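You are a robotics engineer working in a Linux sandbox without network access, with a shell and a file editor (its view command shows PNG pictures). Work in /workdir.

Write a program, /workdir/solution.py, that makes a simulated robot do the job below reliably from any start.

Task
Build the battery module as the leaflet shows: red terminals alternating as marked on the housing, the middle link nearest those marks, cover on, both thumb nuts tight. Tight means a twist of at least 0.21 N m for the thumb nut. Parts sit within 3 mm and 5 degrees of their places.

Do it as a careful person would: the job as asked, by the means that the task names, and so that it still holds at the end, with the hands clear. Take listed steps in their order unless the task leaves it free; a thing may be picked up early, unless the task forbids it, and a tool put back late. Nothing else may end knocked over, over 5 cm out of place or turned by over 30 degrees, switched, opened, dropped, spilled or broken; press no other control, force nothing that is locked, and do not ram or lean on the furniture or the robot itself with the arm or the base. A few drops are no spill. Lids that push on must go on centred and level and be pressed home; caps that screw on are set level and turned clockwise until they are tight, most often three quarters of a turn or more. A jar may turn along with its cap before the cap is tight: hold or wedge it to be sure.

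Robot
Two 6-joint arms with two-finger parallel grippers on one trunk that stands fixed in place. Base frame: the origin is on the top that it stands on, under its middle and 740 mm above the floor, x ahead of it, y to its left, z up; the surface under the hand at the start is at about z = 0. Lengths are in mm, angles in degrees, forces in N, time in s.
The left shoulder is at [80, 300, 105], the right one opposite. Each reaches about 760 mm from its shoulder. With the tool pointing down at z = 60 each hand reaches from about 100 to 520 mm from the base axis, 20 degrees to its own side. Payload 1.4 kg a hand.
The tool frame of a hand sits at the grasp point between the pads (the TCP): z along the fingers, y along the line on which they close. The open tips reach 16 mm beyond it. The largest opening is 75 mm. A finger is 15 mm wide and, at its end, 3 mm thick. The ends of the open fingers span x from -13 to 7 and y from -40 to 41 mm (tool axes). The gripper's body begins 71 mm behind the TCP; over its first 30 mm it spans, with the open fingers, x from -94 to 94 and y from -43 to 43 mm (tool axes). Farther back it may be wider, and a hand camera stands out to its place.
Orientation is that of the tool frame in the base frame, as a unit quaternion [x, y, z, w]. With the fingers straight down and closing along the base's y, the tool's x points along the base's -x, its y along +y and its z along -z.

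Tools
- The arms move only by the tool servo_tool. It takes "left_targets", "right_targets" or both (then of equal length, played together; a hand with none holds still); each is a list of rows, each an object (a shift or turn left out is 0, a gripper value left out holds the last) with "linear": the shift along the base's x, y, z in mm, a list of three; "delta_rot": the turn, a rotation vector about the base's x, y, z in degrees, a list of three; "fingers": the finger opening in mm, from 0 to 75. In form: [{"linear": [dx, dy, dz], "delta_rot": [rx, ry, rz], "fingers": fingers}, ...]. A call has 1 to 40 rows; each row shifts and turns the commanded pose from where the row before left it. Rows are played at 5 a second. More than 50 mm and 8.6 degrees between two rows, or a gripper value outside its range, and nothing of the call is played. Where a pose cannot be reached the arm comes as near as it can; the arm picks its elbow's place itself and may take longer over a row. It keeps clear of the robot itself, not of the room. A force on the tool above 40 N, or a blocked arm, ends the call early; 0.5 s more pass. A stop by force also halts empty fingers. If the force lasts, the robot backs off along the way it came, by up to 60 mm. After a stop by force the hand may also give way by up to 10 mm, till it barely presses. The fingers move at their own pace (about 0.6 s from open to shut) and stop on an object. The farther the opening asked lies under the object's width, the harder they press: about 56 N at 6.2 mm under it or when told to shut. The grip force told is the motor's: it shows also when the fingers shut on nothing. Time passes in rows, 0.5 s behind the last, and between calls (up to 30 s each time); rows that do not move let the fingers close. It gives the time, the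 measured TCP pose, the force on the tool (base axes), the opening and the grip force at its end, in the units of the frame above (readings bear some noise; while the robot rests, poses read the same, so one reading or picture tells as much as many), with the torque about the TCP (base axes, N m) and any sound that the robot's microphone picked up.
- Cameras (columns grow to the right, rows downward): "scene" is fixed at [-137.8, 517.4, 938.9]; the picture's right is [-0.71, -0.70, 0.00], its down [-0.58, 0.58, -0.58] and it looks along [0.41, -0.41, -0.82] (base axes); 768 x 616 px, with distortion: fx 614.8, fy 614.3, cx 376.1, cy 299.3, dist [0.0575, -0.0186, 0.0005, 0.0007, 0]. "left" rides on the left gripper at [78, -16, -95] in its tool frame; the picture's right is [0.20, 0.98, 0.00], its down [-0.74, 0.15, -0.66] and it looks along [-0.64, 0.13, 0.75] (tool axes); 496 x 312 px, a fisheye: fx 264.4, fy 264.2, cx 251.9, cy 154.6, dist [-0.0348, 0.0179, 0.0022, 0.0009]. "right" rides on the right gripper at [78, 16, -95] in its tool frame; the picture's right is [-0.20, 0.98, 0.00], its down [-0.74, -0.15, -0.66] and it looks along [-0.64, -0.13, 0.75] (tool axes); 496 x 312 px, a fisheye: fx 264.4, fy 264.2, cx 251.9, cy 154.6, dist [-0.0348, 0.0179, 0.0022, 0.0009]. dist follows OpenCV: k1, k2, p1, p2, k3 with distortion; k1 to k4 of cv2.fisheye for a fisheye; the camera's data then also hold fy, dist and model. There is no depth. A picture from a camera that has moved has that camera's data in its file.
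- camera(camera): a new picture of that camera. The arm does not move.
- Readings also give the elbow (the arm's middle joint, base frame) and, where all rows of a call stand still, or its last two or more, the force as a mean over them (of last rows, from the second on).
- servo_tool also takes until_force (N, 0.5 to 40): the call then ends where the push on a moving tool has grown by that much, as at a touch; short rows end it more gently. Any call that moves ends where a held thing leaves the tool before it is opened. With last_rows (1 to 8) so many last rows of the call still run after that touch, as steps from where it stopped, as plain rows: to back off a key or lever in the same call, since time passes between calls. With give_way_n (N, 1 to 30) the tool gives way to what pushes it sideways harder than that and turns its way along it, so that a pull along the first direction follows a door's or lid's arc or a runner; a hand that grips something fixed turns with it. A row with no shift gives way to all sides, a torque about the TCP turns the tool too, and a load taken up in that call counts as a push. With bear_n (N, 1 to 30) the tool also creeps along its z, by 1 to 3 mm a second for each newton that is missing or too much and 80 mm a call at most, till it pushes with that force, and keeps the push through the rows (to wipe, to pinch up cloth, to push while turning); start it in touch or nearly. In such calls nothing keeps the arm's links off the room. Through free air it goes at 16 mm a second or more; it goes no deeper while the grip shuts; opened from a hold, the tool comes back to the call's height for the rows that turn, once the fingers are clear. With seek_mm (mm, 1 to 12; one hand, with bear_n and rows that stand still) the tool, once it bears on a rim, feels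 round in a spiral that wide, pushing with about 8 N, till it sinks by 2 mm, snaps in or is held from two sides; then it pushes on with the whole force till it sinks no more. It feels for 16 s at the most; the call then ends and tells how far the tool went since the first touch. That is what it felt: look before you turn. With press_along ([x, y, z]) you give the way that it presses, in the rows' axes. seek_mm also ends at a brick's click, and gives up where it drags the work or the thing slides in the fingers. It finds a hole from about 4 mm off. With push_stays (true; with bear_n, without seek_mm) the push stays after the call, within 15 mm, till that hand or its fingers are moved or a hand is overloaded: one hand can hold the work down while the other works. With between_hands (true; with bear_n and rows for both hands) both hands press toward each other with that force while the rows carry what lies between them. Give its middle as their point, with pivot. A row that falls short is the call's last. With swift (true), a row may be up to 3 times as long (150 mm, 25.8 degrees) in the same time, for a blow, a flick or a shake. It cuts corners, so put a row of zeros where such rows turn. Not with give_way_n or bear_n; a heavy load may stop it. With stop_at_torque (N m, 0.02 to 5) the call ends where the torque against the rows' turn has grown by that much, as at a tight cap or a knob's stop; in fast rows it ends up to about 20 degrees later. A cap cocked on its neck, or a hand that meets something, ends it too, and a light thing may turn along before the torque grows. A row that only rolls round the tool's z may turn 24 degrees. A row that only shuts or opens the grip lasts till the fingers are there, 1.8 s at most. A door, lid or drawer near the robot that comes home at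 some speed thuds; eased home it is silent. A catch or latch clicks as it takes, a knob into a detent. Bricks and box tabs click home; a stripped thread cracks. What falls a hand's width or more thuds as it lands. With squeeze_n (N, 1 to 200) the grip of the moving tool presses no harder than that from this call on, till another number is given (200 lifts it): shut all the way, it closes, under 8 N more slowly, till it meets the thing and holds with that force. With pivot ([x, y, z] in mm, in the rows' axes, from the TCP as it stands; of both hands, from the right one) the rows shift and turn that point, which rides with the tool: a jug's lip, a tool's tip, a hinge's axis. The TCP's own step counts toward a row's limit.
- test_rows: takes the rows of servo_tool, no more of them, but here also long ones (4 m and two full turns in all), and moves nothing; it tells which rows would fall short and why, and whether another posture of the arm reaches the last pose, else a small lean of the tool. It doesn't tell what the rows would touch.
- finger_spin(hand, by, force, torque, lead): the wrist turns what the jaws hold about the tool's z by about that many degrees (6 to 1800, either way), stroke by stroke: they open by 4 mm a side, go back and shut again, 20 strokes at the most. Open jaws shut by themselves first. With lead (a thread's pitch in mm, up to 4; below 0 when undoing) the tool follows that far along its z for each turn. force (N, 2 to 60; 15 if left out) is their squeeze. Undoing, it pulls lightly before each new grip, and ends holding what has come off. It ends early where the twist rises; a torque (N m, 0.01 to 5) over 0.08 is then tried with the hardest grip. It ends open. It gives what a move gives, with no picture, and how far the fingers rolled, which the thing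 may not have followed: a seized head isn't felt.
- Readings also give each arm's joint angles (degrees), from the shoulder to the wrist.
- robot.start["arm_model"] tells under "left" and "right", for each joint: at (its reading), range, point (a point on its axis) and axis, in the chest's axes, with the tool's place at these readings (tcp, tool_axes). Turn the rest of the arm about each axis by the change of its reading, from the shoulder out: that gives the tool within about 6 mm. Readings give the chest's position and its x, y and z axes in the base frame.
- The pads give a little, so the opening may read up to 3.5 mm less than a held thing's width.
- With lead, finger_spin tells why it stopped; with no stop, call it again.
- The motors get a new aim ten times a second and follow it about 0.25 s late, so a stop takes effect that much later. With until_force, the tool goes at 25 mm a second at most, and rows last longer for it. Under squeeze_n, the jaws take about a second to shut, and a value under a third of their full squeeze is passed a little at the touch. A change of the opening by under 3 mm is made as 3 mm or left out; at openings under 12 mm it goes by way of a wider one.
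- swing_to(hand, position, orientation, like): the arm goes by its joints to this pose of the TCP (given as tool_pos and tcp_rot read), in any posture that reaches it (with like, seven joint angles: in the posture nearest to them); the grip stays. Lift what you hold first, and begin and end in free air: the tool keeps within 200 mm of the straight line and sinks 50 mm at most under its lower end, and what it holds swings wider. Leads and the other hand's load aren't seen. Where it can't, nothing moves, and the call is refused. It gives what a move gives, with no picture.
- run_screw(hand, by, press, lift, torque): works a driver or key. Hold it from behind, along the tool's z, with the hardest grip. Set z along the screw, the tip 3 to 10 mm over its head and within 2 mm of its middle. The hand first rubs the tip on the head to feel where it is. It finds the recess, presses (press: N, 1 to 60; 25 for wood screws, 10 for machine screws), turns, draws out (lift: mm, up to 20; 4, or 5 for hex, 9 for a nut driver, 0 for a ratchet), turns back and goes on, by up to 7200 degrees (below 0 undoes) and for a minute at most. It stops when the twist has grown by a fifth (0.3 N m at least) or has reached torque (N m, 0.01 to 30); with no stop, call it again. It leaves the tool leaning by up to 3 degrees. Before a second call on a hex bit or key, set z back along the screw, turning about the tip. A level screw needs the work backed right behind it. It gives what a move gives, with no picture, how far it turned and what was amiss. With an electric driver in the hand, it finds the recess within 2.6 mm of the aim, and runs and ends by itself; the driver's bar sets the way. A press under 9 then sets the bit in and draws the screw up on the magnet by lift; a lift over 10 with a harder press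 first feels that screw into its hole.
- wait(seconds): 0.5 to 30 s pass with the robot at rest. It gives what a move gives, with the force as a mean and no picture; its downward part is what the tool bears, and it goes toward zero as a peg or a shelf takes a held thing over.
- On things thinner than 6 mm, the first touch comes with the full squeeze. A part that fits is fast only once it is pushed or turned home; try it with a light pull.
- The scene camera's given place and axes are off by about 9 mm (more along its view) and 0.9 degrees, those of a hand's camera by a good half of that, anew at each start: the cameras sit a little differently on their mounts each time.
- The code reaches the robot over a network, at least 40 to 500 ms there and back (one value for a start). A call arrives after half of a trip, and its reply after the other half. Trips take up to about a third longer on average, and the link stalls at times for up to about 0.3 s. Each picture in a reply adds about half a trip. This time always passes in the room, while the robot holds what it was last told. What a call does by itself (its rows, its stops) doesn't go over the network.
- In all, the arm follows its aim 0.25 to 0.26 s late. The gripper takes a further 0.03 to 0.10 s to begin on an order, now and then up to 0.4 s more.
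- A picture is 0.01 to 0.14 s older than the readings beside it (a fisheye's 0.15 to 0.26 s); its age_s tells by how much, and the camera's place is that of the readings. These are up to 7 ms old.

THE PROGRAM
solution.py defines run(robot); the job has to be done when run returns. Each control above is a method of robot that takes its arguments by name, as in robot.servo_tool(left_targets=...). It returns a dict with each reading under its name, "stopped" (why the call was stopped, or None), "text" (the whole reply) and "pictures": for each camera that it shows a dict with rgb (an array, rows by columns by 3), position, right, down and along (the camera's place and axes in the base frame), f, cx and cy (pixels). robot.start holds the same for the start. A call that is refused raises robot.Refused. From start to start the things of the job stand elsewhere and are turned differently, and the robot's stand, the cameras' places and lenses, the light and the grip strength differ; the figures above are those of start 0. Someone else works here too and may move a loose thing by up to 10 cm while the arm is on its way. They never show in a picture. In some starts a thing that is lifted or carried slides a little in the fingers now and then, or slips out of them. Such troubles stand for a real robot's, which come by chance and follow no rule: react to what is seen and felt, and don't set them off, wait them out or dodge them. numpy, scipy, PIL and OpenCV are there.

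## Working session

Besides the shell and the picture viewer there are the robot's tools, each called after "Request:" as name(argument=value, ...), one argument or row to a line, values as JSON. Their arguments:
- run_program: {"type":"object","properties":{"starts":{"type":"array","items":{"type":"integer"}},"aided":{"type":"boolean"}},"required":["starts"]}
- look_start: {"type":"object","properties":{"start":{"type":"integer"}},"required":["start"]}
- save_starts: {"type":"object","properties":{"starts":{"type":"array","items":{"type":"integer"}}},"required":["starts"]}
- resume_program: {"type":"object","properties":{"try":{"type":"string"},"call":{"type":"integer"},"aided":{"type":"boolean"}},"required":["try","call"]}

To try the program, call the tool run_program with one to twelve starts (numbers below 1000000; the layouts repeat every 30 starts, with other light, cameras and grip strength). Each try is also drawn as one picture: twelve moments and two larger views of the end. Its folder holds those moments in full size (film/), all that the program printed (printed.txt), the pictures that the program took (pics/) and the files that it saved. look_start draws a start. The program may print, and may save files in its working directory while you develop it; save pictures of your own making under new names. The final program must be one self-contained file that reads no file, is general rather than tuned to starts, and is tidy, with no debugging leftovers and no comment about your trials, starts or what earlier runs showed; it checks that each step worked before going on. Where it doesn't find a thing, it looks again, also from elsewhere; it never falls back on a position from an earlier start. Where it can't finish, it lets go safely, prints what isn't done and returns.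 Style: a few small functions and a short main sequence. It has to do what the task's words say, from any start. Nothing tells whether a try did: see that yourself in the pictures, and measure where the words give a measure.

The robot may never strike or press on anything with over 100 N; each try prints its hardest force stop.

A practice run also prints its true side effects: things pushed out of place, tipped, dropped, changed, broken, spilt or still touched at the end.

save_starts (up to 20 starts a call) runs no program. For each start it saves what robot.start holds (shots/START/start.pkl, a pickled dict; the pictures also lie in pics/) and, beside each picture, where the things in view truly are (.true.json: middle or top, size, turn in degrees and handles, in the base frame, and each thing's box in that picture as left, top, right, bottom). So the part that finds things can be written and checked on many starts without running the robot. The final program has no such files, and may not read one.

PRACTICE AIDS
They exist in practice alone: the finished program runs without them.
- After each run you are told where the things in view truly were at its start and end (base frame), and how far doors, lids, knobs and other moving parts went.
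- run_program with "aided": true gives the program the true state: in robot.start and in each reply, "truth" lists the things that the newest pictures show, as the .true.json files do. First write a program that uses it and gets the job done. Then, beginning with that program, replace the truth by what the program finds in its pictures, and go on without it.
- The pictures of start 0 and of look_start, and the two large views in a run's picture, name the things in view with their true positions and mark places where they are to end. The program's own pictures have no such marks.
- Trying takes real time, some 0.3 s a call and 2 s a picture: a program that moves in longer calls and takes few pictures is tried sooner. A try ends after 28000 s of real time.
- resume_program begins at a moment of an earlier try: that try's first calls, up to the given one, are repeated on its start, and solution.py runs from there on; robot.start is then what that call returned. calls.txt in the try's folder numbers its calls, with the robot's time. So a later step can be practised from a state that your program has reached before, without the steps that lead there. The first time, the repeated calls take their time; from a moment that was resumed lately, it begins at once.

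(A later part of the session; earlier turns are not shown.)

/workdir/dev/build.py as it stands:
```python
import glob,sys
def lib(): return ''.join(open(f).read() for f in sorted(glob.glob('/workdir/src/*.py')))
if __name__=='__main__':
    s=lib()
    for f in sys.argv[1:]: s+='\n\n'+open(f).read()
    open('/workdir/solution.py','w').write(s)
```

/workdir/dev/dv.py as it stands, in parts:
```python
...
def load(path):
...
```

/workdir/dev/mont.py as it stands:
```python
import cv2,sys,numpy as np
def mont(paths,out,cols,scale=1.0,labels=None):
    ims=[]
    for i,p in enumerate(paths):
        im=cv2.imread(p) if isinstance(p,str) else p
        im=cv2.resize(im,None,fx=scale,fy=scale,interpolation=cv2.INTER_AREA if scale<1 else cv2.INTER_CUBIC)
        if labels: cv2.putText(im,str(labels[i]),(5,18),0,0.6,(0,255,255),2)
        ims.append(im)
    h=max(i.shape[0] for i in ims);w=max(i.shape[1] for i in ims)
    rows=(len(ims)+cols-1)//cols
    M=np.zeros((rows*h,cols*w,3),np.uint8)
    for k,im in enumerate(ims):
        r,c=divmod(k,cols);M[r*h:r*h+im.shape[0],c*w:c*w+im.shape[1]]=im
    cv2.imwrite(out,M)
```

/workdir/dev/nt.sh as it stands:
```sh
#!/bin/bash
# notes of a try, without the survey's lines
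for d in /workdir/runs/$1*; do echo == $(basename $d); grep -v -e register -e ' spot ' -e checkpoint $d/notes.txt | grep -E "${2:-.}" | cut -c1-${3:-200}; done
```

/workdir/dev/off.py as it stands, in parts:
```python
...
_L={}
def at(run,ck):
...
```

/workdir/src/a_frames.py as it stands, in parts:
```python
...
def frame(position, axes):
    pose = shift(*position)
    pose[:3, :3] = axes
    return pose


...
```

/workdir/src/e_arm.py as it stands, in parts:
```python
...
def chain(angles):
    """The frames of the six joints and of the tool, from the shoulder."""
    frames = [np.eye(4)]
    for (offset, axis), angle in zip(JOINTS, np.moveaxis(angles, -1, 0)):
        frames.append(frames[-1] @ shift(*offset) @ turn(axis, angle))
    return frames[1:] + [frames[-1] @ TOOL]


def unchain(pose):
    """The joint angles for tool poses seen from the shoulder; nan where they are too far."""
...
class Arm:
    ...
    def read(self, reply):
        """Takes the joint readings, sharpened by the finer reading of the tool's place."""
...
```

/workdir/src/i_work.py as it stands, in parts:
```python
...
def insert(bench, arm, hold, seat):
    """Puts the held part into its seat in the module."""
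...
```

```bash
cd /workdir; cat src/h_bench.py src/i_work.py dev/spy.py dev/off.py
```

```text
# ---------------------------------------------------------------- the bench

class Bench:
    """The robot's arms and cameras, and what is known of the things in front of them."""

    def __init__(self, robot):
        self.robot, self.arms = robot, [Arm(robot, 'left'), Arm(robot, 'right')]
        self.arms[0].other, self.arms[1].other = self.arms[::-1]
        self.overview = View(robot.start['pictures']['scene']).pose
        self.housing, self.things, self.area = None, [], None
        self.lost = [Thing('holder', shift())] + [Thing('separator', slot) for slot in SLOTS]
        self.lost += [Thing(kind, shift()) for kind, seats in SEATS.items() for _ in seats if kind != 'separator']

    def loose(self, kind):
        return [thing for thing in self.things if thing.kind == kind and not thing.placed]

    def besides(self, *things):
        return [thing for thing in self.things if thing not in things]

    def group(self, thing):
        """The things that move with this one: the holder and its separators go together."""
        things = self.things + self.lost
        holder = next(each for each in things if each.kind == 'holder')
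        rack = [holder] + [each for each in things if each.kind == 'separator'
                           and min(apart(holder.pose @ slot, each.pose)[0] for slot in SLOTS) < 6]
        return rack if thing in rack else [thing]

    def lose(self, thing):
        group = self.group(thing)
        self.things, self.lost = self.besides(*group), self.lost + group

    def stage(self, view):
        """Sets a view's pose, and what of the robot it shows, from the arms' postures."""
        view.pose = view.arm.tool(view.postures[view.arm][0]) @ view.arm.mount if view.arm else self.overview
        view.blockers = [(model, inv(view.pose) @ pose) for arm, posture in view.postures.items()
                         for model, pose in arm.pieces(*posture) if (arm, model) != (view.arm, CAMERA)]
        return view

    def look(self, arm=None):
        """A new view from this arm's camera, or from the scene camera."""
        name = arm.side if arm else 'scene'
        view = View(self.robot.camera(camera=name)['pictures'][name], arm)
        view.postures = {each: (each.angles, each.opening) for each in self.arms}
        if arm:
            arm.places.append((arm.tool() @ arm.mount)[:3, 3])
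        return self.stage(view)

    def travel(self, arm, goal):
        arm.anchor()
        arm.follow(route(arm, goal, self.besides(arm.load) + arm.other.body()))

    def face(self, arm, points, distance, plan=None):
        """Brings the arm's camera to a new place where it sees the points well, from about that far.

        With a plan (postures that the other arm will take) it keeps out of their way, sees past the
        last of them, and may stay where it is.
        """
        def worth(local):
            ratio = norm(local, axis=-1) / distance
            return (sample(window, view.project(local)) > .9) * (local[..., 2] > 0) * ratio ** 2 / (.5 + ratio ** 4)

        view = copy.copy(arm.lens)
        view.arm, view.postures = arm, {arm: (arm.angles, arm.opening)}
        window = self.stage(view).depths([]) > 150
        window = cv2.erode(window.astype(np.float32), np.ones((5, 5)), borderValue=0)
        window = cv2.resize(window, None, fx=6, fy=6)
        postures, others = np.vstack([arm.angles, lookouts()]), [arm.other.angles, *(plan or [])]
        cameras = arm.tool(postures) @ arm.mount
        scores = np.concatenate([worth(carry(inv(part), points)).sum(1) for part in np.array_split(cameras, 16)])
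        liking = 1 - abs(postures - arm.angles).max(1) / 900
        for place in [] if plan else arm.places[-8:]:
            liking *= np.clip(norm(cameras[:, :3, 3] - place, axis=1) / 90, .1, 1)
        liking[0] *= 1.2
        found, things = [], self.things + [piece for angles in others for piece in arm.other.body(angles)]
        for k in [0, *np.argsort(-scores * liking)[:800]]:
            if len(found) < 24 and clearance(arm, postures[k][None], things, arm.opening)[0][0] > 22:
                view.postures = {arm: (postures[k], arm.opening), arm.other: (others[-1], 30)}
                local = carry(inv(self.stage(view).pose), points)
                free = view.cast(unit(local), self.things)[0] > norm(local, axis=1) - 25
                found.append(((worth(local) * free).sum() * liking[k], k))
        for _, k in sorted(found, reverse=True)[:4]:
            with contextlib.suppress(Trouble):
                return self.travel(arm, postures[k]) if k else None
        raise Trouble(f'the {arm.side} arm finds no place to look from')


@functools.cache
def lookouts():
    """Many postures that hold a camera high over the bench, looking down."""
    postures = RANDOM.uniform((-105, -65, 30, 20, -50, -100), (105, 55, 130, 83, 50, 100), (60000, 6))
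    tool = chain(postures)[-1]
    x, y, z = tool[:, :3, 3].T
    return postures[(z > 70) & (z < 300) & (np.hypot(x, y) > 170) & (tool[:, 2, :3] @ (-.64, 0, .75) < -.4)]


def sightings(bench, views, rough=False):
    """The views that show the housing well, each with the camera's pose that this tells."""
    found = []
    for view in views:
        if len(Outline(view, bench.housing, bench.things).points) > 100:
            moved = copy.copy(view)
            if rough:
                swivel(moved, bench.housing, bench.things)
            results = fit([moved], [bench.housing], bench.things, {moved: ROUGH_CAMERA}, (10, 8, 6, 4, 3, 2))
            note('register', view.arm and view.arm.side, agreement(results, moved), inv(view.pose) @ moved.pose)
            if agreement(results, moved) > .45:
                found.append((view, moved.pose))
    return found


def register(bench, views, rough=False):
    """Calibrates the arms and the scene camera on the housing in these views."""
    for view, pose in sightings(bench, views, rough):
        if view.arm:
            view.arm.sightings.append((view.postures[view.arm][0], pose, bench.housing.pose))
            view.arm.calibrate()
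        else:
            bench.overview = pose


def first_views(bench, bearings):
    """Views from close over the arms' own bases, where nothing can be in the way."""
    views = []
    for arm in bench.arms:
        for bearing, heading in bearings:
            place = shift(*arm.base[:2, 3]) @ turn(2, bearing * arm.sign) @ shift(195, 0, 200)
            raised = [arm.angles - (0, 15, 0, 0, 0, 0)] if arm.tool()[2, 3] < 160 else []
            arm.follow(arm.sweep(*raised, arm.solve(place @ aim(heading * arm.sign, 15))))
            views.append(bench.look(arm))
    return views + [bench.look()]


def survey(bench):
    """Finds the housing and the furniture and calibrates the arms; returns the views taken."""
    views = first_views(bench, [(0, 0), (-60, 0), (-25, 0)])
    for arm in bench.arms:
        calibrate_mount(arm, [view for view in views if view.arm is arm])
    bench.housing = spot_housing([bench.stage(view) for view in views])
    if not bench.housing:
        views += first_views(bench, [(-45, 25), (-10, -25)])
        bench.housing = spot_housing(views)
    if not bench.housing:
        raise Trouble('the housing is not in sight')
    bench.things = [bench.housing]
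    steps = [to_step(view.pose @ inv(pose) @ bench.housing.pose) for view, pose in sightings(bench, views, True)]
    bench.housing.pose = to_pose(np.mean(steps, axis=0) * (1, 1, 0, 0, 0, 1))
    register(bench, views, rough=True)
    leaflet = spot_leaflet([bench.stage(view) for view in views], bench.housing)
    if not leaflet:
        raise Trouble('the leaflet is not in sight')
    wall = spot_wall(views, bench.housing)
    middle = sum(arm.frames(arm.angles)[0][:2, 3] for arm in bench.arms) / 2
    bench.things += [leaflet, wall, Thing('mast', shift(*middle - (60, 0)))]
    x, y, _ = np.moveaxis(carry(inv(bench.housing.pose), grid_at(0)), -1, 0)
    reach = np.min([norm(GRID - arm.base[:2, 3], axis=2) for arm in bench.arms], axis=0)
    free = gap(grid_at(2).reshape(-1, 3), bench.things).reshape(reach.shape) > 0
    bench.area = (abs(x) < 640) & (y > -430) & (reach > 60) & (reach < 760) & free
    for arm, side in itertools.product(bench.arms, (-130, 130, 0)):
        points = carry(bench.housing.pose, bench.housing.model.skin[::40])
        around = carry(bench.housing.pose @ shift(side, -.4 * abs(side)), bench.housing.model.skin[::40] * (1, 2, 0))
        bench.face(arm, np.vstack([points, around]), 330 if side else 250)
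        views.append(bench.look(arm))
        register(bench, views[-1:], rough=len(arm.sightings) < 3)
    return [bench.stage(view) for view in views]


def recognise(bench, views, area):
    """Takes those of the lost things that the views show within an area back among the known ones."""
    for kind in SIGNS:
        groups = [bench.group(thing) for thing in bench.lost if thing.kind == kind]
        found = spot(kind, joined(groups[0]).model, views, bench.things, len(groups), area) if groups else []
        for group, thing in zip(groups, found):
            move_together(group, thing.pose)
            bench.things, bench.lost = bench.things + group, [each for each in bench.lost if each not in group]


def explore(bench, arm, views, area):
    """A view of what the views show least of an area, and of spots that have a lost thing's colour."""
    points, seen, hints = grid_at(20)[::3, ::3][area[::3, ::3]], 0, 0
    for view in views:
        seen += view.sees(points[None], bench.things)[1][0] / (1 + (norm(points - view.pose[:3, 3], axis=1) / 550) ** 4)
    for kind in {thing.kind for thing in bench.lost} & set(SIGNS) if views else ():
        hints += cv2.blur(vote(views, *SIGNS[kind][:2], bench.things)[0], (3, 3))[::3, ::3][area[::3, ::3]] ** 2
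    weights = np.exp(-1.5 * seen) + 100 * hints + np.zeros(len(points))
    chosen = RANDOM.choice(len(points), 400, p=weights / weights.sum())
    bench.face(arm, points[chosen], 330)
    return bench.look(arm)


def search(bench, views, area):
    """Looks from one place after another till no thing is lost."""
    for attempt in range(12):
        area = area if attempt < 5 else bench.area
        if views:
            recognise(bench, views, area)
        if not bench.lost:
            return
        middle = GRID[area].mean(0)
        for arm in bench.arms:
            if attempt > 1 or norm(middle - arm.base[:2, 3]) < 620:
                views = views[-18:] + [explore(bench, arm, views, area)]
    raise Trouble('not in sight: ' + ', '.join(thing.kind for thing in bench.lost))


# ---------------------------------------------------------------- handling parts

# How freely each part sits in the module, and in the holder.
PLAY = {'housing': np.zeros(6), 'separator': np.array([.5, 1, 0, .7, 1.5, .7]), 'cell': np.array([.7, .9, 0, .3, .3, 1]),
        'link': np.array([1, 1, 0, 0, 0, 2]), 'cover': np.array([1.2, 1.2, 0, 0, 0, .6]), 'nut': np.array([.3, .3, 1, 0, 0, 0])}


def locate(bench, arm, part):
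    """Looks at a loose part from close by and anchors the hand to it."""
    checkpoint(bench, 'loc')
    view, group = bench.look(arm), bench.group(part)
    body, others = joined(group), bench.besides(*group)
    scan([view], body, others, 9, (-4, 0, 4), 10)
    results = fit([view], [body], others + [body], {view: CAMERA_DOUBT, body: STANDING})
    note('locate', part.kind, results[view, body], inv(group[0].pose) @ body.pose, inv(arm.tool() @ arm.mount) @ view.pose)
    show('loc', [view], [body], others + [body])
    if agreement(results, body) < .3:
        bench.lose(part)
        raise Trouble(f'the {part.kind} is no longer where it was')
    move_together(group, body.pose)
    arm.anchor(view)


def pick(bench, arm, part, hold):
    """Takes a loose part and lifts it clear."""
    arm.set_fingers(hold.opening)
    bench.travel(arm, arm.solve(part.pose @ hold.pose @ shift(z=-STANDOFF)))
    for back, within in (22, 3), (0, 1.2):
        locate(bench, arm, part)
        arm.settle(part.pose @ hold.pose @ shift(z=-back), within)
    arm.set_fingers(0)
    note('gripped', arm.opening, arm.reply[arm.side + '_grasp_force'], inv(part.pose @ hold.pose) @ arm.tool())
    if not hold.width - 3.8 < arm.opening < hold.width + 2:
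        raise Trouble(f'the {part.kind} is not between the fingers')
    arm.load, arm.grip = part, inv(hold.pose)
    arm.follow(arm.line(shift(z=min(STAGES[part.kind][0], 40)) @ arm.tool(), 8))
    arm.anchor()


def measure(bench, arm, part, doubt):
    """Fits a part at the module to the views from both hands; returns its agreement."""
    checkpoint(bench, 'mea')
    views = [bench.look(arm), bench.look(arm.other)]
    module = [copy.copy(thing) for thing in bench.besides(part) if thing.placed or thing is bench.housing]
    others = [thing for thing in bench.besides(part, bench.housing) if not thing.placed] + module
    doubts = {part: doubt, **{thing: PLAY[thing.kind] for thing in module}, **dict.fromkeys(views, CAMERA_DOUBT)}
    fit(views, module, others + [part], doubts, (10, 8, 5, 3))
    for view in views:
        view.arm.anchor(view)
    start = part.pose
    if arm.load:
        part.pose = arm.tool() @ arm.grip
        start = part.pose
        scan(views, part, others, 8, range(-8, 9, 2), 17, arm.tool() @ shift(z=PINCH) @ turn(0, 90))
    mid = part.pose
    results = fit(views, module + [part], others + [part], doubts, (6, 4, 3, 2, 2))
    note('measure', part.kind, [tuple(np.round(results[v, t]).astype(int).tolist()) for v in views for t in (part, module[0])], inv(start) @ mid, inv(start) @ part.pose, *[inv(v.arm.tool() @ v.arm.mount) @ v.pose for v in views])
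    show('mea', views, module + [part], others + [part])
    for view in views:
        view.arm.anchor(view)
    return agreement(results, part)


def line_up(bench, arm, goal):
    """Brings the held part near the goal and corrects till the cameras show it there."""
    closing = abs(inv(arm.grip)[:3, 1])
    for attempt in range(4):
        arm.settle(goal @ inv(arm.grip), 1 if attempt else 2.5)
        if measure(bench, arm, arm.load, np.r_[3 - closing, 1 + 2 * closing]) < .3:
            raise Trouble(f'the {arm.load.kind} does not show in the hand')
        arm.grip = inv(arm.tool()) @ arm.load.pose
        miss = to_step(inv(goal) @ arm.load.pose)
        note('miss', miss)
        if norm(miss[:2]) < 3 and norm(miss[3:]) < 2:
            return


def lower(arm, goal, wiggle=0):
    """Lets the held part down to the goal, in a spiral that wide; returns how far it stays above."""
    path = list(arm.line(goal @ inv(arm.grip), 4))
    for share in np.linspace(0, 1, 30) if wiggle else ():
        radius, angle = wiggle * min(1.3 * share, 5 - 5 * share), 6 * np.pi * share
        path.append(arm.solve(shift(radius * np.cos(angle), radius * np.sin(angle)) @ goal @ inv(arm.grip)))
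    arm.follow(path, shake=8, touching=True)
    miss = to_step(inv(goal) @ arm.load.pose)
    note('lowered', wiggle, miss, arm.reply[arm.side + '_contact_force'])
    return miss[2]


def let_go(arm, hold):
    """Opens the hand a little and draws it back."""
    arm.set_fingers(hold.width + 10)
    arm.load = None
    arm.follow(arm.line(arm.tool() @ shift(z=-STANDOFF), 8))


def insert(bench, arm, hold, seat):
    """Puts the held part into its seat in the module."""
    part = arm.load
    *heights, height = STAGES[part.kind]
    bench.travel(arm, arm.solve(shift(z=STAGES[part.kind][0] + 8) @ seat @ inv(arm.grip)))
    for above in heights:
        line_up(bench, arm, shift(z=above) @ seat)
    for _ in range(4):
        line_up(bench, arm, shift(z=height) @ seat)
        arm.settle(shift(z=height - 3) @ seat @ inv(arm.grip), .7)
        inside = shift(z=height - 21) @ seat
        if lower(arm, inside) < 6 or lower(arm, inside, 3) < 6:
            break
    else:
        raise Trouble(f'the {part.kind} does not go into its place')
    lower(arm, shift(z=hold.drop or -3) @ seat)
    let_go(arm, hold)
    part.pose = seat
    quality = measure(bench, arm, part, np.array([2, 2, 3, 2, 2, 2]))
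    note('placed', quality, inv(seat) @ part.pose)
    part.placed = True


def set_down(bench, arm, hold, spot):
    """Stands the held part on the bench."""
    part = arm.load
    bench.travel(arm, arm.solve(shift(z=40) @ spot @ inv(arm.grip)))
    arm.settle(shift(z=15) @ spot @ inv(arm.grip), 2)
    lower(arm, shift(z=-2) @ spot)
    part.pose = spot
    let_go(arm, hold)


def watch(bench, move):
    """Sends the other arm to where it is out of the move's way and sees the part arrive."""
    arm, part = move.arm, move.thing
    rise = STAGES[part.kind][-1]
    plan = arm.solve(np.vstack([stops(move.hold, part.pose, 40)[[0, 2]], stops(move.hold, move.goal, rise)[[0, 2, 3]]]))
    plan = [*plan[:2], (plan[0] + plan[2]) / 2, *plan[2:]]
    points = [carry(shift(z=rise + 12) @ move.goal, part.model.skin), carry(bench.housing.pose, bench.housing.model.skin)]
    points = np.vstack([each[RANDOM.choice(len(each), 80)] for each in points])
    bench.face(arm.other, points, 250, plan)


def assemble(bench, kind):
    """Brings all parts of a kind into their seats."""
    seats = [bench.housing.pose @ seat for seat in SEATS[kind]]
    for _ in range(4 * len(seats) + 2):
        seats = [seat for seat in seats if all(apart(seat, thing.pose)[0] > 8 for thing in bench.things if thing.placed)]
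        if not seats:
            return
        for arm in bench.arms:
            arm.anchor()
        move = next_move(bench, kind, seats)
        seated = any(apart(seat, move.goal)[0] < 1 for seat in seats)
        note('MOVE', kind, move.arm.side, move.hold.key, move.hold.drop, move.score, move.thing.pose, move.goal, seated)
        watch(bench, move)
        pick(bench, move.arm, move.thing, move.hold)
        (insert if seated else set_down)(bench, move.arm, move.hold, move.goal)
        checkpoint(bench)
    raise Trouble(f'not every {kind} is in its place')


import pickle,time,os
LOG=[];T0=time.time()
np.set_printoptions(precision=2,suppress=True,linewidth=200)
def _f(x):
    if isinstance(x,np.ndarray) and x.shape==(4,4): return str(np.round(to_step(x),1))
    if isinstance(x,tuple): return '('+','.join(map(_f,x))+')'
    if isinstance(x,(float,np.floating)): return '%.2f'%x
    return str(x)
def note(*a):
    with open('notes.txt','a') as f: print('[%d c%.0f r%.0f]'%(len(LOG)-1,next((r['clock'] for _,_,r in LOG[::-1] if 'clock' in r),0),time.time()-T0),' '.join(' '.join(map(_f,a)).replace('[ ','[ ').split()).replace('[ ','[').replace('-0. ','0 ').replace('. ',' '),file=f)
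class Spy:
    def __init__(s,robot): s.r=robot;s.start=robot.start;s.Refused=robot.Refused;LOG.append(('start',{},robot.start))
    def __getattr__(s,name):
        if name.startswith('__') or name=='first': raise AttributeError(name)
        def call(**kw):
            r=getattr(s.r,name)(**kw);LOG.append((name,kw,r));return r
        return call
def save(): pickle.dump(LOG,open('log.pkl','wb'))
def checkpoint(bench,name='ck'):
    R=bench.robot;bench.robot=None
    for a in bench.arms: a.robot=None
    def pack(t): return dict(kind=t.kind,pose=t.pose,placed=t.placed)
    d=dict(start=getattr(R,'first',LOG[0][2]),things=[pack(t) for t in bench.things],lost=[pack(t) for t in bench.lost],overview=bench.overview,area=bench.area,
      arms=[{k:getattr(a,k) for k in('errors','sightings','places','bias','command','mount','angles','opening','reading','drift','grip')}|{'gain':a.lens.gain,'load':bench.things.index(a.load) if a.load else None} for a in bench.arms])
    pickle.dump(d,open('%s%d.pkl'%(name,len(LOG)-1),'wb'))
    if name=='ck': note('checkpoint')
    bench.robot=R
    for a in bench.arms: a.robot=R
def restore(path,robot):
    d=pickle.load(open(path,'rb'));start=robot.start
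    robot.start=pickle.load(open(os.path.dirname(path)+'/log.pkl','rb'))[0][2] if 'start' not in d else d['start']
    b=Bench(robot);first=robot.start;robot.start=start;robot.first=first
    def un(x): t=Thing(x['kind'],x['pose']);t.placed=x['placed'];return t
    b.things=[un(x) for x in d['things']];b.lost=[un(x) for x in d['lost']];b.overview=d['overview'];b.area=d['area'];b.housing=b.things[0]
    for a,x in zip(b.arms,d['arms']):
        for k,v in x.items():
            if k not in('gain','load'): setattr(a,k,v)
        a.load=None if x['load'] is None else b.things[x['load']]
    return b
def draw(view,things,scene=None,k=2,gamma=.7):
    im=cv2.resize((np.clip(view.image[...,::-1],0,1)**gamma*255).astype(np.uint8),None,fx=k,fy=k,interpolation=cv2.INTER_CUBIC)
    for th in things:
        o=Outline(view,th,scene or things)
        if not len(o.pixels): continue
        g,w=o.gaps(2)
        for u,t,gg,ww in zip(o.pixels,o.tangents,g,w):
            p=(u+.5)*k-.5
            cv2.line(im,tuple(((p-t*k*.7)*16).astype(int)),tuple(((p+t*k*.7)*16).astype(int)),(255,255,0) if ww>.5 and abs(gg)<1 else (255,0,255),1,cv2.LINE_AA,4)
    return im[::-1,::-1].copy() if view.fisheye else im
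def show(name,views,things,scene):
    cv2.imwrite('v%03d_%s.jpg'%(len(LOG)-1,name),np.vstack([draw(v,things,scene) for v in views]),[1,92])
# offline: restore a checkpoint and feed the logged replies from there
import os,sys,pickle
import build;exec(build.lib());exec(open('/workdir/dev/spy.py').read())
from mont import mont
os.makedirs('/tmp/rp',exist_ok=True);os.chdir('/tmp/rp')
def note(*a): print(' '.join(' '.join(map(_f,a)).split()).replace('[ ','[').replace('-0. ','0 ').replace('. ',' '))
def checkpoint(*a): pass
_L={}
def at(run,ck):
    d='/workdir/runs/'+run
    if d not in _L: _L.clear();_L[d]=pickle.load(open(d+'/log.pkl','rb'))
    L=_L[d];k0=int(''.join(c for c in ck if c.isdigit()))
    class Rb:
        start=L[0][2];Refused=KeyError;k=k0
        def __getattr__(s,n):
            if n=='first' or n.startswith('__'): raise AttributeError
            def call(**kw):
                s.k+=1;assert L[s.k][0]==n,(s.k,n,L[s.k][0]);return L[s.k][2]
            return call
    LOG[:]=L[:k0+1]
    b=restore(d+'/'+ck+'.pkl',Rb())
    for a in b.arms:
        if a.load: a.load.pose=a.tool()@a.grip
    return b
```

```bash
cd /workdir; dev/nt.sh 012 . 170 | awk '/^==/{print; next} {a[NR]=$0; print}' | wc -l; for s in 3 13 26; do echo == $s; grep -v -e register -e ' spot ' runs/012_start$s/notes.txt | tail -22 | cut -c1-220; done
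```

```text
308
== 3
[225 c698 r618] gripped 25.80 50.00 [0.2 0.2 0.5 0 0.1 0 ]
[231 c717 r637] measure cell [(45, 114), (23, 66), (49, 70), (152, 215)] [0 -3.6 -6.3 -2 0 0 ] [1.8 -3.7 -5.7 -2.1 -0.8 -0.7] [-0.3 -0.1 0.1 0 0.1 0 ] [-0.2 -0.5 0 0 0 -0.1]
[231 c717 r637] miss [1.62 -4.91 -11.04 -2.66 -1.04 -0.52]
[235 c727 r646] measure cell [(50, 113), (25, 54), (60, 74), (160, 212)] [0 -1.2 -1 -2 0 0 ] [-0.8 0.3 -0.1 -0.2 0.4 0 ] [0.4 0.4 0.3 0.1 -0.1 -0.1] [-0.2 -0.1 0.1 0 0 0 ]
[235 c727 r646] miss [-1.04 -0.45 -1.27 -0.52 0.21 -0.17]
[238 c734 r652] measure cell [(56, 121), (40, 132), (40, 49), (150, 215)] [0 -0.8 -0.6 0 0 0 ] [1.8 -0.7 0.3 0.1 -0.7 -1.3] [-0.7 0.1 0 0 0.1 0.1] [0.5 0 0.3 0 -0.1 0 ]
[238 c734 r653] miss [2.4 -0.9 0.72 0.11 -0.58 -1.18]
[240 c744 r659] lowered 0 [-0.21 0.06 13.33 0.94 0.9 0.2 ] [-1.5, -0.3, 1.2]
[242 c755 r671] lowered 3 [-0.18 1.71 13.51 1.01 0.89 0.13] [1.3, 3.1, 3.2]
[246 c763 r681] measure cell [(73, 120), (33, 129), (32, 39), (146, 214)] [0.1 -2.6 -0.7 -2 -0.1 0 ] [0.2 0.4 -0.1 0.1 0.4 -1.2] [-0.1 -0.1 0.2 -0.1 0 -0.1] [1 0 0.3 0 -0.1 -0.1]
[246 c763 r681] miss [-0.2 2.38 3.34 0.56 0.58 -1.13]
[250 c781 r700] lowered 0 [0.2 0.43 13.18 0.77 0.68 0.15] [0.0, 0.3, 3.7]
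[252 c792 r709] lowered 3 [0.48 2.36 13.16 1.21 0.45 0.28] [0.7, 2.6, 4.6]
[255 c796 r715] measure cell [(60, 115), (42, 142), (35, 47), (150, 218)] [0 -0.8 -0.6 0 0 0 ] [0.3 -0.3 0 -0.2 -0.3 0.2] [0 -0.1 0.1 -0.1 -0.1 0 ] [0.5 0.2 0.2 0 -0.1 0 ]
[255 c796 r716] miss [0.45 0.15 -2.1 -0.13 -0.69 0.57]
[260 c818 r737] lowered 0 [-0.13 0.59 13.34 0.83 0.78 0.1 ] [-1.0, -2.2, -0.7]
[262 c829 r748] lowered 3 [-0.45 1.92 13.51 1.13 1.08 0 ] [0.1, 1.5, 0.5]
[266 c837 r757] measure cell [(71, 115), (42, 137), (42, 47), (150, 218)] [0.1 -2.6 -0.7 -2 -0.1 0 ] [-0.6 0.3 0.1 0 0.3 1.3] [0.1 0 0 -0.1 -0.1 0 ] [0.5 0.1 0.1 0 0 0 ]
[266 c837 r757] miss [-0.35 -0.01 0.4 -0.13 0.3 1.13]
[271 c859 r780] lowered 0 [1.32 -0.63 10.89 0.52 0.52 -0.27] [-2.0, -0.1, 1.5]
[273 c870 r792] lowered 3 [1.66 1.05 9.47 0.79 0.68 -0.9 ] [-0.9, 0.8, 0.9]
[273 c870 r792] TROUBLE the cell does not go into its place
== 13
[157 c408 r402] measure cell [(76, 100), (32, 63), (50, 68), (165, 226)] [0 0 0 0 0 -0.] [-0.5 0.5 0.8 0 -0.2 -0.3] [-0.1 -0.1 0 -0.1 0 0 ] [0.8 -0.6 0.3 0 -0.1 -0.2]
[157 c408 r402] placed 0.72 [-0.5 0.5 0.8 0 -0.2 -0.3]
[157 c408 r402] checkpoint
[157 c408 r403] MOVE cell right (84,0,46) 0 -9.15 [483.8 35.1 0 0 0 95.4] [366.2 -161.1 15 0 0 89.2] True
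[161 c423 r413] locate cell (72.87,106) [1.6 4.4 0 0 0 0.8] [-0.3 -2 0.2 0.3 -0.1 -0.2]
[163 c428 r416] locate cell (87.54,137) [-1.3 -1.6 0 0 0 -3.5] [0.1 0.2 0 0.1 0 0.1]
[166 c437 r422] gripped 56.20 59.70 [-0.4 0.3 -0.4 0.1 0 0.1]
[172 c453 r436] measure cell [(95, 168), (11, 11), (62, 82), (270, 363)] [-2.2 0 0.8 0 2 0 ] [-1.1 0.4 -0.2 0.3 0.7 0.5] [0.1 -1 -0.7 -0.1 0 0.1] [0.5 0.6 0.1 0.1 -0.1 0 ]
[172 c453 r436] miss [-2.14 -2.69 -1.06 0.15 1.06 0.04]
[175 c458 r442] measure cell [(98, 167), (7, 7), (63, 80), (269, 359)] [0 0 0 0 0 -0.] [-0.6 0.2 -0.3 -0.1 -0.3 0.4] [0.2 -0.5 -0.8 -0.1 -0.1 0.1] [0.2 0.3 0 0 0 0 ]
[175 c458 r442] miss [-0.91 -0.99 -1.39 -0.26 -0.23 0.38]
[178 c464 r448] measure cell [(90, 170), (49, 99), (46, 64), (254, 340)] [0 0 -1.4 0 0 0 ] [0.9 -0.2 -0.2 0 0.2 0.3] [-0.3 0.1 1.1 0.1 0.1 0 ] [0.3 0 -0.2 0 0 0 ]
[178 c464 r448] miss [2.56 2.28 0.62 0.05 0.01 0.26]
[182 c473 r458] measure cell [(94, 170), (52, 104), (46, 64), (261, 343)] [0 0 -1.4 0 0 0 ] [-0.6 0.3 0.2 0.1 -0.5 0.5] [0.1 0 -0.6 0 0 0 ] [0.2 0.2 0 0 0 0 ]
[182 c473 r458] miss [-0.22 -0.43 0.08 -0.06 -0.43 0.6 ]
[186 c489 r474] lowered 0 [1.14 0.19 0.8 -0.09 -0.3 0.12] [-1.1, 1.2, -3.3]
[187 c493 r478] lowered 0 [0.77 -0.22 4.27 -0.28 -0.38 -0.24] [-0.9, 0.3, -1.6]
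[191 c496 r483] measure cell [(55, 74), (58, 124), (29, 51), (279, 369)] [0 0 0 0 0 -0.] [0.4 0 0.9 0.2 0.4 0.5] [-0.2 -0.6 0.3 -0.1 0.1 0 ] [0 -0.2 0 0 0 0 ]
[191 c496 r483] placed 0.63 [0.4 0 0.9 0.2 0.4 0.5]
[191 c496 r483] checkpoint
[191 c496 r483] MOVE cell right (87,90,62) 17 -13.56 [469 257.1 0 0 0 -32.6] [366.8 -122.7 15 0 0 -90.8] True
[194 c514 r496] TROUBLE a move fell short
== 26
[230 c590 r579] measure link [(37, 64), (54, 86), (11, 37), (119, 170)] [0.2 0 -3.3 0.1 -8 0 ] [-0.7 0.9 -4.4 0.2 -7.3 -0.7] [-0.1 0 -0.3 0 0 0.1] [0.2 0.4 -0.2 0 0 0 ]
[230 c590 r579] miss [-0.51 2.24 -4.66 0.26 -7.59 -1.03]
[233 c596 r587] measure link [(40, 64), (53, 74), (12, 37), (114, 170)] [0 0 0 0 0 0.] [-0.4 -0.1 -0.4 0 -0.2 -0.2] [0 0 0 0 0 0.] [0.1 0.1 0.2 0 0 0 ]
[233 c596 r588] miss [-0.89 -1.37 0.4 0.04 -0.46 -0.27]
[238 c616 r604] lowered 0 [-1.83 -0.71 14.19 0.9 1.26 0.06] [1.2, 0.2, 6.4]
[240 c626 r613] lowered 3 [-3.07 1.58 14.77 1.11 1.69 0.13] [3.7, 1.1, 7.0]
[243 c629 r619] measure link [(38, 65), (53, 72), (12, 34), (112, 171)] [2.1 0.1 0.8 0 0 0 ] [1.9 -0.2 0.5 0.3 -0.7 -0.1] [0 0.1 0 0 0 0 ] [-0.1 0 0.2 0 0 0 ]
[243 c629 r619] miss [2.2 0.08 2.37 0.51 -0.28 -0.06]
[247 c645 r631] lowered 0 [-2.15 -0.16 16.58 0.97 1.71 0.13] [2.7, 1.8, 6.2]
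[249 c656 r641] lowered 3 [-4.33 0.5 16.74 1.74 2.3 0.28] [-1.3, -2.0, 3.6]
[253 c663 r648] measure link [(42, 65), (48, 73), (13, 37), (115, 169)] [-2 -0.1 0 -0.1 2 0 ] [-1.6 0 -0.3 0.2 0.8 0 ] [-0.1 -0.1 0 0 0 0 ] [0 0.4 0.1 0.1 0 0 ]
[253 c663 r648] miss [-2.11 -2.46 0.43 0.04 1.11 0.14]
[257 c672 r658] measure link [(39, 64), (57, 83), (11, 35), (116, 168)] [2.1 0.1 0.8 0 0 0 ] [-0.1 0.3 -0.2 0.3 0.6 -0.1] [-0.1 0 0.1 0 0 0.1] [0.1 0.3 0.3 0.1 0 0 ]
[257 c672 r658] miss [0.16 -0.05 -0.53 0.3 0.4 -0.03]
[260 c684 r669] lowered 0 [-2.6 -0.86 14.17 0.87 1.69 0.19] [-1.4, -1.1, 4.7]
[262 c694 r678] lowered 3 [-0.95 1.47 5.86 0.91 0.67 -0.05] [-1.2, -1.8, 1.3]
[263 c697 r680] lowered 0 [-1.37 0.78 5.81 0.71 0.62 0.06] [0.1, -0.8, 0.8]
[267 c701 r684] measure link [(39, 47), (35, 66), (22, 32), (116, 179)] [0 0 0 0 0 -0.] [1.3 0.8 2.1 0.6 -0.2 1.5] [0 0 0.1 0 0 0.1] [0.2 0.6 0.1 0.1 0 -0.1]
[267 c701 r684] placed 0.70 [1.3 0.8 2.1 0.6 -0.2 1.5]
[267 c701 r684] checkpoint
[267 c701 r685] MOVE link right (11,0,26) 0 -6.55 [185.3 -87.1 0 0 0 -2.6] [389.2 -48.1 112.5 0 0 89.5] True
[270 c714 r692] TROUBLE a move fell short
```

```bash
cd /workdir/dev; cat > t23.py <<'E'
import pickle,numpy as np
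for r in ('012_start13','012_start26'):
    L=pickle.load(open('/workdir/runs/%s/log.pkl'%r,'rb'))
    for k in range(len(L)-3,len(L)):
        n,kw,rep=L[k]
        print(r,k,n,{a:(len(b) if isinstance(b,list) else b) for a,b in kw.items()})
    print(L[-1][2]['text'])
    print('prev', {k:v for k,v in L[-2][2].items() if 'joint' in k or 'tool_pos' in k})
E
python3 t23.py
```

```text
012_start13 192 servo_tool {'left_targets': 32}
012_start13 193 servo_tool {'right_targets': 2, 'squeeze_n': 200}
012_start13 194 servo_tool {'right_targets': 40}
clock: 513.9
left_tool_pos: [208.7, 137.9, 184.4]
left_tcp_rot: [0.948, 0.182, 0.224, 0.133]
left_contact_force: [1.0, -1.5, 2.5]
left_moment: [0.05, 0.11, 0.06]
left_grip_width: 65.7
left_grasp_force: 0.1
left_joint angles: [77.6, -30.5, 0.0, 122.9, 70.5, 115.1, -84.5]
left_elbow: [35.0, 411.0, 332.0]
right_tool_pos: [197.8, -194.8, 536.7]
right_tcp_rot: [-0.496, 0.43, -0.008, 0.754]
right_contact_force: [0.5, -0.5, -5.4]
right_moment: [-0.11, 0.03, 0.02]
right_grip_width: 48.1
right_grasp_force: 0.2
right_joint angles: [50.6, -43.5, 0.0, 78.2, 47.5, 92.1, -50.0]
right_elbow: [-43.0, -424.8, 296.0]
right hand out of reach, approached as far as the arm can: row 24 (row 24: the arm can't take that pose from this posture; short by 10.0 mm and 2.0 degrees)
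right joints allow a turn about the tool's z of: [0.0, 0.0]
chest position: [-0.1, -0.1, 104.9]
chest axes: [[1.0, 0.0, 0.0], [0.0, 1.0, 0.0], [0.0, 0.0, 1.0]]
prev {'left_tool_pos': [208.9, 137.9, 184.7], 'left_joint angles': [77.5, -30.5, 0.0, 122.8, 70.5, 115.1, -84.5], 'right_tool_pos': [379.4, -201.5, 163.6], 'right_joint angles': [0.1, 5.0, 0.0, 96.5, 72.0, 40.5, -90.1], "right joints allow a turn about the tool's z of": [220.0, -20.0]}
012_start26 268 servo_tool {'left_targets': 16}
012_start26 269 servo_tool {'right_targets': 2, 'squeeze_n': 200}
012_start26 270 servo_tool {'right_targets': 35}
clock: 714.2
left_tool_pos: [450.3, 126.6, 224.7]
left_tcp_rot: [0.537, 0.806, 0.006, 0.248]
left_contact_force: [-4.3, 1.8, -2.9]
left_moment: [0.01, -0.07, -0.02]
left_grip_width: 65.8
left_grasp_force: 0.1
left_joint angles: [26.7, 19.6, 0.0, 61.0, 70.8, 87.3, -39.9]
left_elbow: [157.1, 251.0, 354.0]
right_tool_pos: [90.9, -173.5, 305.6]
right_tcp_rot: [-0.345, 0.765, 0.382, 0.387]
right_contact_force: [0.1, -1.7, 0.7]
right_moment: [0.05, 0.03, -0.08]
right_grip_width: 36.2
right_grasp_force: 0.2
right_joint angles: [55.1, -61.5, 0.0, 108.6, 67.6, 77.4, 14.6]
right_elbow: [-61.0, -474.0, 231.1]
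right hand out of reach, approached as far as the arm can: row 20 (row 20: the arm can't take that pose from this posture; short by 21.0 mm and 6.0 degrees)
right joints allow a turn about the tool's z of: [0.0, 0.0]
chest position: [0.0, -0.0, 104.9]
chest axes: [[1.0, 0.0, 0.0], [0.0, 1.0, 0.0], [0.0, 0.0, 1.0]]
prev {'left_tool_pos': [450.1, 126.5, 224.7], 'left_joint angles': [26.7, 19.6, 0.0, 61.1, 70.8, 87.3, -40.0], 'right_tool_pos': [359.5, -46.2, 185.5], 'right_joint angles': [29.3, 9.5, 0.0, 85.9, 59.4, 52.0, -52.1], "right joints allow a turn about the tool's z of": [180.0, -60.0]}
```

```bash
cd /workdir; ls runs/012_start3 | grep -v -e pkl | tr '\n' ' '; cat dev/mont.py; ls runs/012_start3/film
```

```text
calls.txt film film.png notes.txt pics printed.txt solution.py v029_loc.jpg v031_loc.jpg v040_mea.jpg v045_mea.jpg v055_mea.jpg v058_loc.jpg v060_loc.jpg v067_mea.jpg v076_mea.jpg v080_loc.jpg v082_loc.jpg v089_mea.jpg v099_mea.jpg v103_loc.jpg v105_loc.jpg v115_mea.jpg v118_mea.jpg v130_mea.jpg v134_loc.jpg v136_loc.jpg v144_mea.jpg v148_mea.jpg v151_mea.jpg v161_mea.jpg v165_loc.jpg v168_loc.jpg v178_mea.jpg v181_mea.jpg v190_mea.jpg v193_loc.jpg v195_loc.jpg v207_loc.jpg v209_loc.jpg v221_loc.jpg v223_loc.jpg v231_mea.jpg v235_mea.jpg v238_mea.jpg v246_mea.jpg v255_mea.jpg v266_mea.jpg import cv2,sys,numpy as np
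def mont(paths,out,cols,scale=1.0,labels=None):
    ims=[]
    for i,p in enumerate(paths):
        im=cv2.imread(p) if isinstance(p,str) else p
        im=cv2.resize(im,None,fx=scale,fy=scale,interpolation=cv2.INTER_AREA if scale<1 else cv2.INTER_CUBIC)
        if labels: cv2.putText(im,str(labels[i]),(5,18),0,0.6,(0,255,255),2)
        ims.append(im)
    h=max(i.shape[0] for i in ims);w=max(i.shape[1] for i in ims)
    rows=(len(ims)+cols-1)//cols
    M=np.zeros((rows*h,cols*w,3),np.uint8)
    for k,im in enumerate(ims):
        r,c=divmod(k,cols);M[r*h:r*h+im.shape[0],c*w:c*w+im.shape[1]]=im
    cv2.imwrite(out,M)
00_0s.png
01_24s.png
02_79s.png
03_108s.png
04_148s.png
05_191s.png
06_276s.png
07_349s.png
08_439s.png
09_544s.png
10_753s.png
11_870s.png
```

```bash
cd /workdir/dev; cat > t23.py <<'E'
exec(open('off.py').read())
for r,ck in (('012_start13','ck191'),('012_start26','ck267')):
    b=at(r,ck);L=_L['/workdir/runs/'+r]
    arm=b.arms[1]
    cmd=arm.command.copy()
    rows=L[-1][1]['right_targets']
    for i,row in enumerate(rows):
        cmd=frame(cmd[:3,3]+row['linear'],Rotation.from_rotvec(row['delta_rot'],degrees=True).as_matrix()@cmd[:3,:3])
        q=unchain(inv(arm.base)@cmd)
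        fr=chain(q)
        print(i+1,q.round(1),cmd[:3,3].round(),'wrist',(arm.base@fr[3])[:3,3].round(),'cam',(cmd@arm.mount)[:3,3].round())
E
python3 t23.py
```

```text
1 [  0.7   3.3  95.8  70.8 -49.6 -89.8] [ 383. -198.  177.] wrist [ 347. -297.  389.] cam [ 368. -318.  174.]
2 [  0.8   3.   95.8  70.8 -49.4 -89.7] [ 383. -198.  178.] wrist [ 345. -296.  390.] cam [ 368. -317.  176.]
3 [  1.2   2.2  95.6  70.6 -49.  -89.4] [ 382. -197.  183.] wrist [ 341. -294.  395.] cam [ 367. -316.  181.]
4 [  1.8   0.8  95.3  70.4 -48.3 -88.9] [ 380. -195.  191.] wrist [ 333. -291.  403.] cam [ 366. -315.  190.]
5 [  2.7  -1.2  94.9  70.  -47.3 -88.2] [ 378. -193.  202.] wrist [ 323. -288.  413.] cam [ 364. -313.  202.]
6 [  3.8  -3.7  94.4  69.6 -46.  -87.3] [ 375. -190.  216.] wrist [ 308. -284.  425.] cam [ 361. -310.  218.]
7 [  5.1  -6.7  93.8  69.1 -44.4 -86.3] [ 370. -187.  234.] wrist [ 290. -279.  439.] cam [ 356. -307.  236.]
8 [  6.7 -10.2  93.1  68.5 -42.6 -85. ] [ 362. -184.  254.] wrist [ 268. -276.  455.] cam [ 349. -303.  257.]
9 [  8.5 -14.2  92.3  67.8 -40.6 -83.6] [ 352. -181.  278.] wrist [ 241. -273.  470.] cam [ 338. -300.  281.]
10 [ 10.5 -18.6  91.4  67.  -38.3 -82. ] [ 339. -178.  304.] wrist [ 209. -272.  485.] cam [ 324. -298.  307.]
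11 [ 12.6 -23.5  90.4  66.2 -35.7 -80.2] [ 322. -178.  333.] wrist [ 173. -275.  499.] cam [ 305. -297.  333.]
12 [ 15.  -28.8  89.3  65.3 -33.  -78.3] [ 300. -179.  364.] wrist [ 134. -280.  509.] cam [ 282. -298.  360.]
13 [ 17.5 -34.5  88.2  64.3 -30.1 -76.3] [ 274. -184.  395.] wrist [  91. -290.  516.] cam [ 254. -303.  385.]
14 [ 20.2 -40.5  86.9  63.2 -27.  -74.2] [ 242. -193.  426.] wrist [  45. -305.  518.] cam [ 222. -311.  408.]
15 [ 20.4 -43.9  86.4  62.8 -26.6 -73.3] [ 224. -200.  440.] wrist [  21. -314.  516.] cam [ 204. -317.  417.]
16 [ 23.  -46.9  85.7  62.1 -23.7 -71.9] [ 205. -207.  455.] wrist [  -1. -326.  514.] cam [ 187. -323.  427.]
17 [-153.3  -26.2   88.6  201.4   19.8  109.7] [ 185. -217.  467.] wrist [ -23. -342.  509.] cam [ 168. -332.  433.]
18 [-154.   -22.6   88.6  202.2   20.3  110.4] [ 165. -228.  480.] wrist [ -46. -352.  503.] cam [ 149. -340.  440.]
19 [-150.9  -17.7   88.3  204.5   16.8  113.5] [ 138. -246.  499.] wrist [ -72. -373.  495.] cam [ 125. -354.  447.]
20 [-149.2  -19.4   86.6  208.9   15.5  117.7] [ 152. -237.  510.] wrist [ -56. -369.  504.] cam [ 137. -343.  452.]
21 [-146.4  -20.9   84.6  213.2   13.   121.7] [ 165. -229.  521.] wrist [ -39. -366.  514.] cam [ 150. -331.  457.]
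22 [-145.5  -22.6   82.9  217.7   12.4  126.2] [ 178. -218.  530.] wrist [ -24. -358.  522.] cam [ 161. -315.  462.]
23 [-141.8  -24.    80.8  222.2    9.1  130.2] [ 190. -206.  540.] wrist [  -6. -352.  531.] cam [ 173. -300.  466.]
24 [ 46.5 -41.7  76.3  45.6  -1.2 -46.5] [ 202. -191.  549.] wrist [  15. -348.  538.] cam [ 183. -280.  470.]
25 [ 42.8 -38.5  74.9  42.8  -5.2 -41.2] [ 214. -177.  558.] wrist [  25. -332.  544.] cam [ 192. -260.  474.]
26 [ 46.1 -35.4  73.6  39.9  -2.2 -37.1] [ 223. -159.  565.] wrist [  40. -320.  550.] cam [ 200. -237.  477.]
27 [ 47.5 -32.1  72.2  37.1  -1.2 -32.6] [ 233. -141.  572.] wrist [  54. -306.  555.] cam [ 207. -214.  480.]
28 [ 50.4 -29.   70.9  34.2   1.3 -28.3] [ 241. -120.  578.] wrist [  67. -291.  558.] cam [ 211. -188.  483.]
29 [ 52.2 -25.7  69.4  31.4   2.8 -23.9] [ 248. -100.  584.] wrist [  79. -275.  561.] cam [ 215. -162.  486.]
30 [ 52.8 -20.3  69.1  28.8   1.4 -21.6] [268. -60. 570.] wrist [ 105. -241.  559.] cam [ 233. -125.  475.]
31 [ 52.8 -17.8  69.7  27.7   1.1 -20.9] [280. -42. 558.] wrist [ 118. -224.  555.] cam [ 243. -109.  464.]
32 [ 52.8 -15.   69.8  26.7   0.7 -20.2] [292. -23. 545.] wrist [ 131. -207.  550.] cam [253. -92. 454.]
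33 [ 52.8  -9.8  69.8  24.6  -0.  -18.8] [313.  10. 521.] wrist [ 155. -175.  540.] cam [270. -62. 434.]
34 [ 52.9  -4.8  69.8  22.6  -0.7 -17.5] [333.  41. 494.] wrist [ 178. -145.  526.] cam [287. -34. 412.]
35 [ 52.9   0.1  69.8  20.6  -1.4 -16.2] [350.  70. 465.] wrist [ 199. -116.  509.] cam [302.  -8. 387.]
36 [ 52.9   4.9  69.8  18.7  -2.1 -14.9] [366.  96. 434.] wrist [219. -90. 491.] cam [315.  15. 361.]
37 [ 52.9   9.5  69.8  16.9  -2.7 -13.6] [380. 119. 402.] wrist [237. -66. 470.] cam [326.  36. 333.]
38 [ 52.9  13.8  69.8  15.1  -3.3 -12.5] [392. 140. 369.] wrist [253. -45. 448.] cam [336.  55. 305.]
39 [ 53.   17.9  69.8  13.5  -3.9 -11.4] [402. 157. 337.] wrist [267. -26. 426.] cam [343.  70. 277.]
40 [ 53.   21.7  69.8  12.   -4.4 -10.4] [410. 172. 306.] wrist [279.  -9. 404.] cam [350.  84. 250.]
1 [ 29.4   8.4  86.5  60.5 -37.6 -51.9] [353. -50. 187.] wrist [ 328. -149.  405.] cam [ 339. -168.  206.]
2 [ 29.7   8.2  86.5  60.5 -37.6 -51.6] [351. -49. 189.] wrist [ 326. -148.  406.] cam [ 338. -167.  208.]
3 [ 30.6   7.4  86.6  60.6 -37.4 -50.8] [345. -46. 193.] wrist [ 320. -146.  410.] cam [ 332. -164.  211.]
4 [ 32.1   6.1  86.7  60.8 -37.2 -49.4] [335. -40. 200.] wrist [ 310. -143.  416.] cam [ 323. -159.  218.]
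5 [ 34.1   4.3  86.8  61.1 -36.8 -47.4] [321. -34. 209.] wrist [ 297. -140.  424.] cam [ 310. -153.  226.]
6 [ 36.7   2.   87.   61.4 -36.4 -45. ] [303. -27. 221.] wrist [ 279. -137.  433.] cam [ 294. -147.  237.]
7 [ 39.7  -0.7  87.1  61.8 -35.8 -42.1] [281. -21. 235.] wrist [ 258. -135.  444.] cam [ 273. -140.  249.]
8 [ 43.3  -3.9  87.4  62.3 -35.2 -38.7] [255. -15. 250.] wrist [ 234. -136.  456.] cam [ 249. -135.  262.]
9 [ 47.3  -7.4  87.6  62.8 -34.5 -34.9] [226. -12. 266.] wrist [ 207. -141.  468.] cam [ 222. -133.  275.]
10 [ 51.6 -11.3  87.9  63.4 -33.8 -30.7] [193. -13. 283.] wrist [ 179. -149.  479.] cam [ 192. -133.  289.]
11 [ 56.3 -15.5  88.2  64.  -33.  -26.2] [159. -17. 300.] wrist [ 152. -162.  490.] cam [ 161. -138.  302.]
12 [ 61.3 -19.9  88.5  64.6 -32.1 -21.4] [125. -26. 316.] wrist [ 125. -181.  499.] cam [ 129. -147.  314.]
13 [ 64.6 -26.8  90.7  65.5 -28.  -15.4] [103. -52. 326.] wrist [ 101. -215.  502.] cam [ 101. -172.  321.]
14 [ 66.8 -35.2  94.   66.4 -21.8  -8.6] [ 92. -85. 330.] wrist [  78. -257.  499.] cam [  76. -205.  322.]
15 [ 69.1 -43.7  97.4  67.4 -15.5  -1.7] [  83. -119.  331.] wrist [  60. -301.  489.] cam [  54. -235.  318.]
16 [ 71.4 -52.3 100.8  68.3  -9.2   5.2] [  78. -151.  327.] wrist [  46. -343.  474.] cam [  35. -262.  308.]
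17 [-106.3  -34.5  107.2  174.8    2.9 -167.9] [  76. -181.  321.] wrist [  36. -383.  453.] cam [  21. -286.  296.]
18 [-104.5  -34.1  110.8  172.2   -2.7 -160.8] [  82. -189.  313.] wrist [  36. -394.  439.] cam [  14. -286.  287.]
19 [-109.7  -38.8  111.3  172.2   -0.2 -158.8] [  89. -173.  302.] wrist [  36. -366.  442.] cam [  14. -266.  286.]
20 [ 74.6 -57.  109.9  66.9   5.9  27.4] [  96. -157.  291.] wrist [  49. -341.  444.] cam [  15. -245.  285.]
21 [ 75.1 -53.6 111.3  66.1   8.   31.5] [ 102. -143.  277.] wrist [  56. -317.  443.] cam [  15. -227.  281.]
22 [ 74.5 -49.7 112.3  65.4   8.9  35.2] [ 108. -129.  264.] wrist [  62. -292.  442.] cam [  17. -207.  277.]
23 [ 74.7 -46.4 113.6  64.7  10.6  38.9] [ 113. -118.  250.] wrist [  68. -270.  437.] cam [  18. -190.  270.]
24 [ 74.5 -42.8 114.6  64.   11.8  42.5] [ 118. -108.  235.] wrist [  75. -247.  432.] cam [  20. -172.  263.]
25 [ 74.6 -39.7 115.8  63.3  13.3  46. ] [ 123. -100.  221.] wrist [  80. -228.  425.] cam [  22. -157.  255.]
26 [ 74.5 -36.3 116.7  62.6  14.5  49.4] [127. -92. 206.] wrist [  86. -208.  418.] cam [  25. -141.  245.]
27 [ 74.4 -30.4 118.6  61.4  16.9  55.6] [135. -81. 177.] wrist [  95. -175.  400.] cam [  30. -116.  225.]
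28 [ 74.4 -25.2 120.4  60.4  19.1  61.2] [142. -75. 151.] wrist [ 102. -149.  382.] cam [ 35. -95. 203.]
29 [ 74.3 -20.6 121.8  59.4  20.9  66. ] [147. -72. 127.] wrist [ 108. -128.  363.] cam [ 39. -80. 182.]
30 [ 74.3 -16.8 123.1  58.7  22.5  70. ] [151. -72. 108.] wrist [ 113. -112.  347.] cam [ 43. -70. 163.]
31 [ 74.3 -13.9 124.1  58.1  23.8  73.2] [154. -72.  92.] wrist [ 116. -100.  333.] cam [ 47. -62. 148.]
32 [ 74.3 -11.7 124.8  57.6  24.6  75.5] [156. -74.  81.] wrist [118. -93. 323.] cam [ 49. -58. 136.]
33 [ 74.3 -10.4 125.2  57.4  25.2  76.9] [157. -75.  74.] wrist [120. -88. 316.] cam [ 51. -55. 129.]
34 [ 74.3  -9.9 125.3  57.3  25.4  77.4] [157. -75.  72.] wrist [120. -87. 314.] cam [ 51. -55. 126.]
35 [ 74.3  -9.9 125.3  57.3  25.4  77.4] [157. -75.  72.] wrist [120. -87. 314.] cam [ 51. -55. 126.]
```

```bash
cd /workdir/runs/012_start3; python3 -c "
import sys;sys.path.insert(0,'/workdir/dev')
from mont import mont
mont(['v238_mea.jpg','v266_mea.jpg'],'/workdir/dev/a.png',2,.75)"
```

```text
(no output)
```

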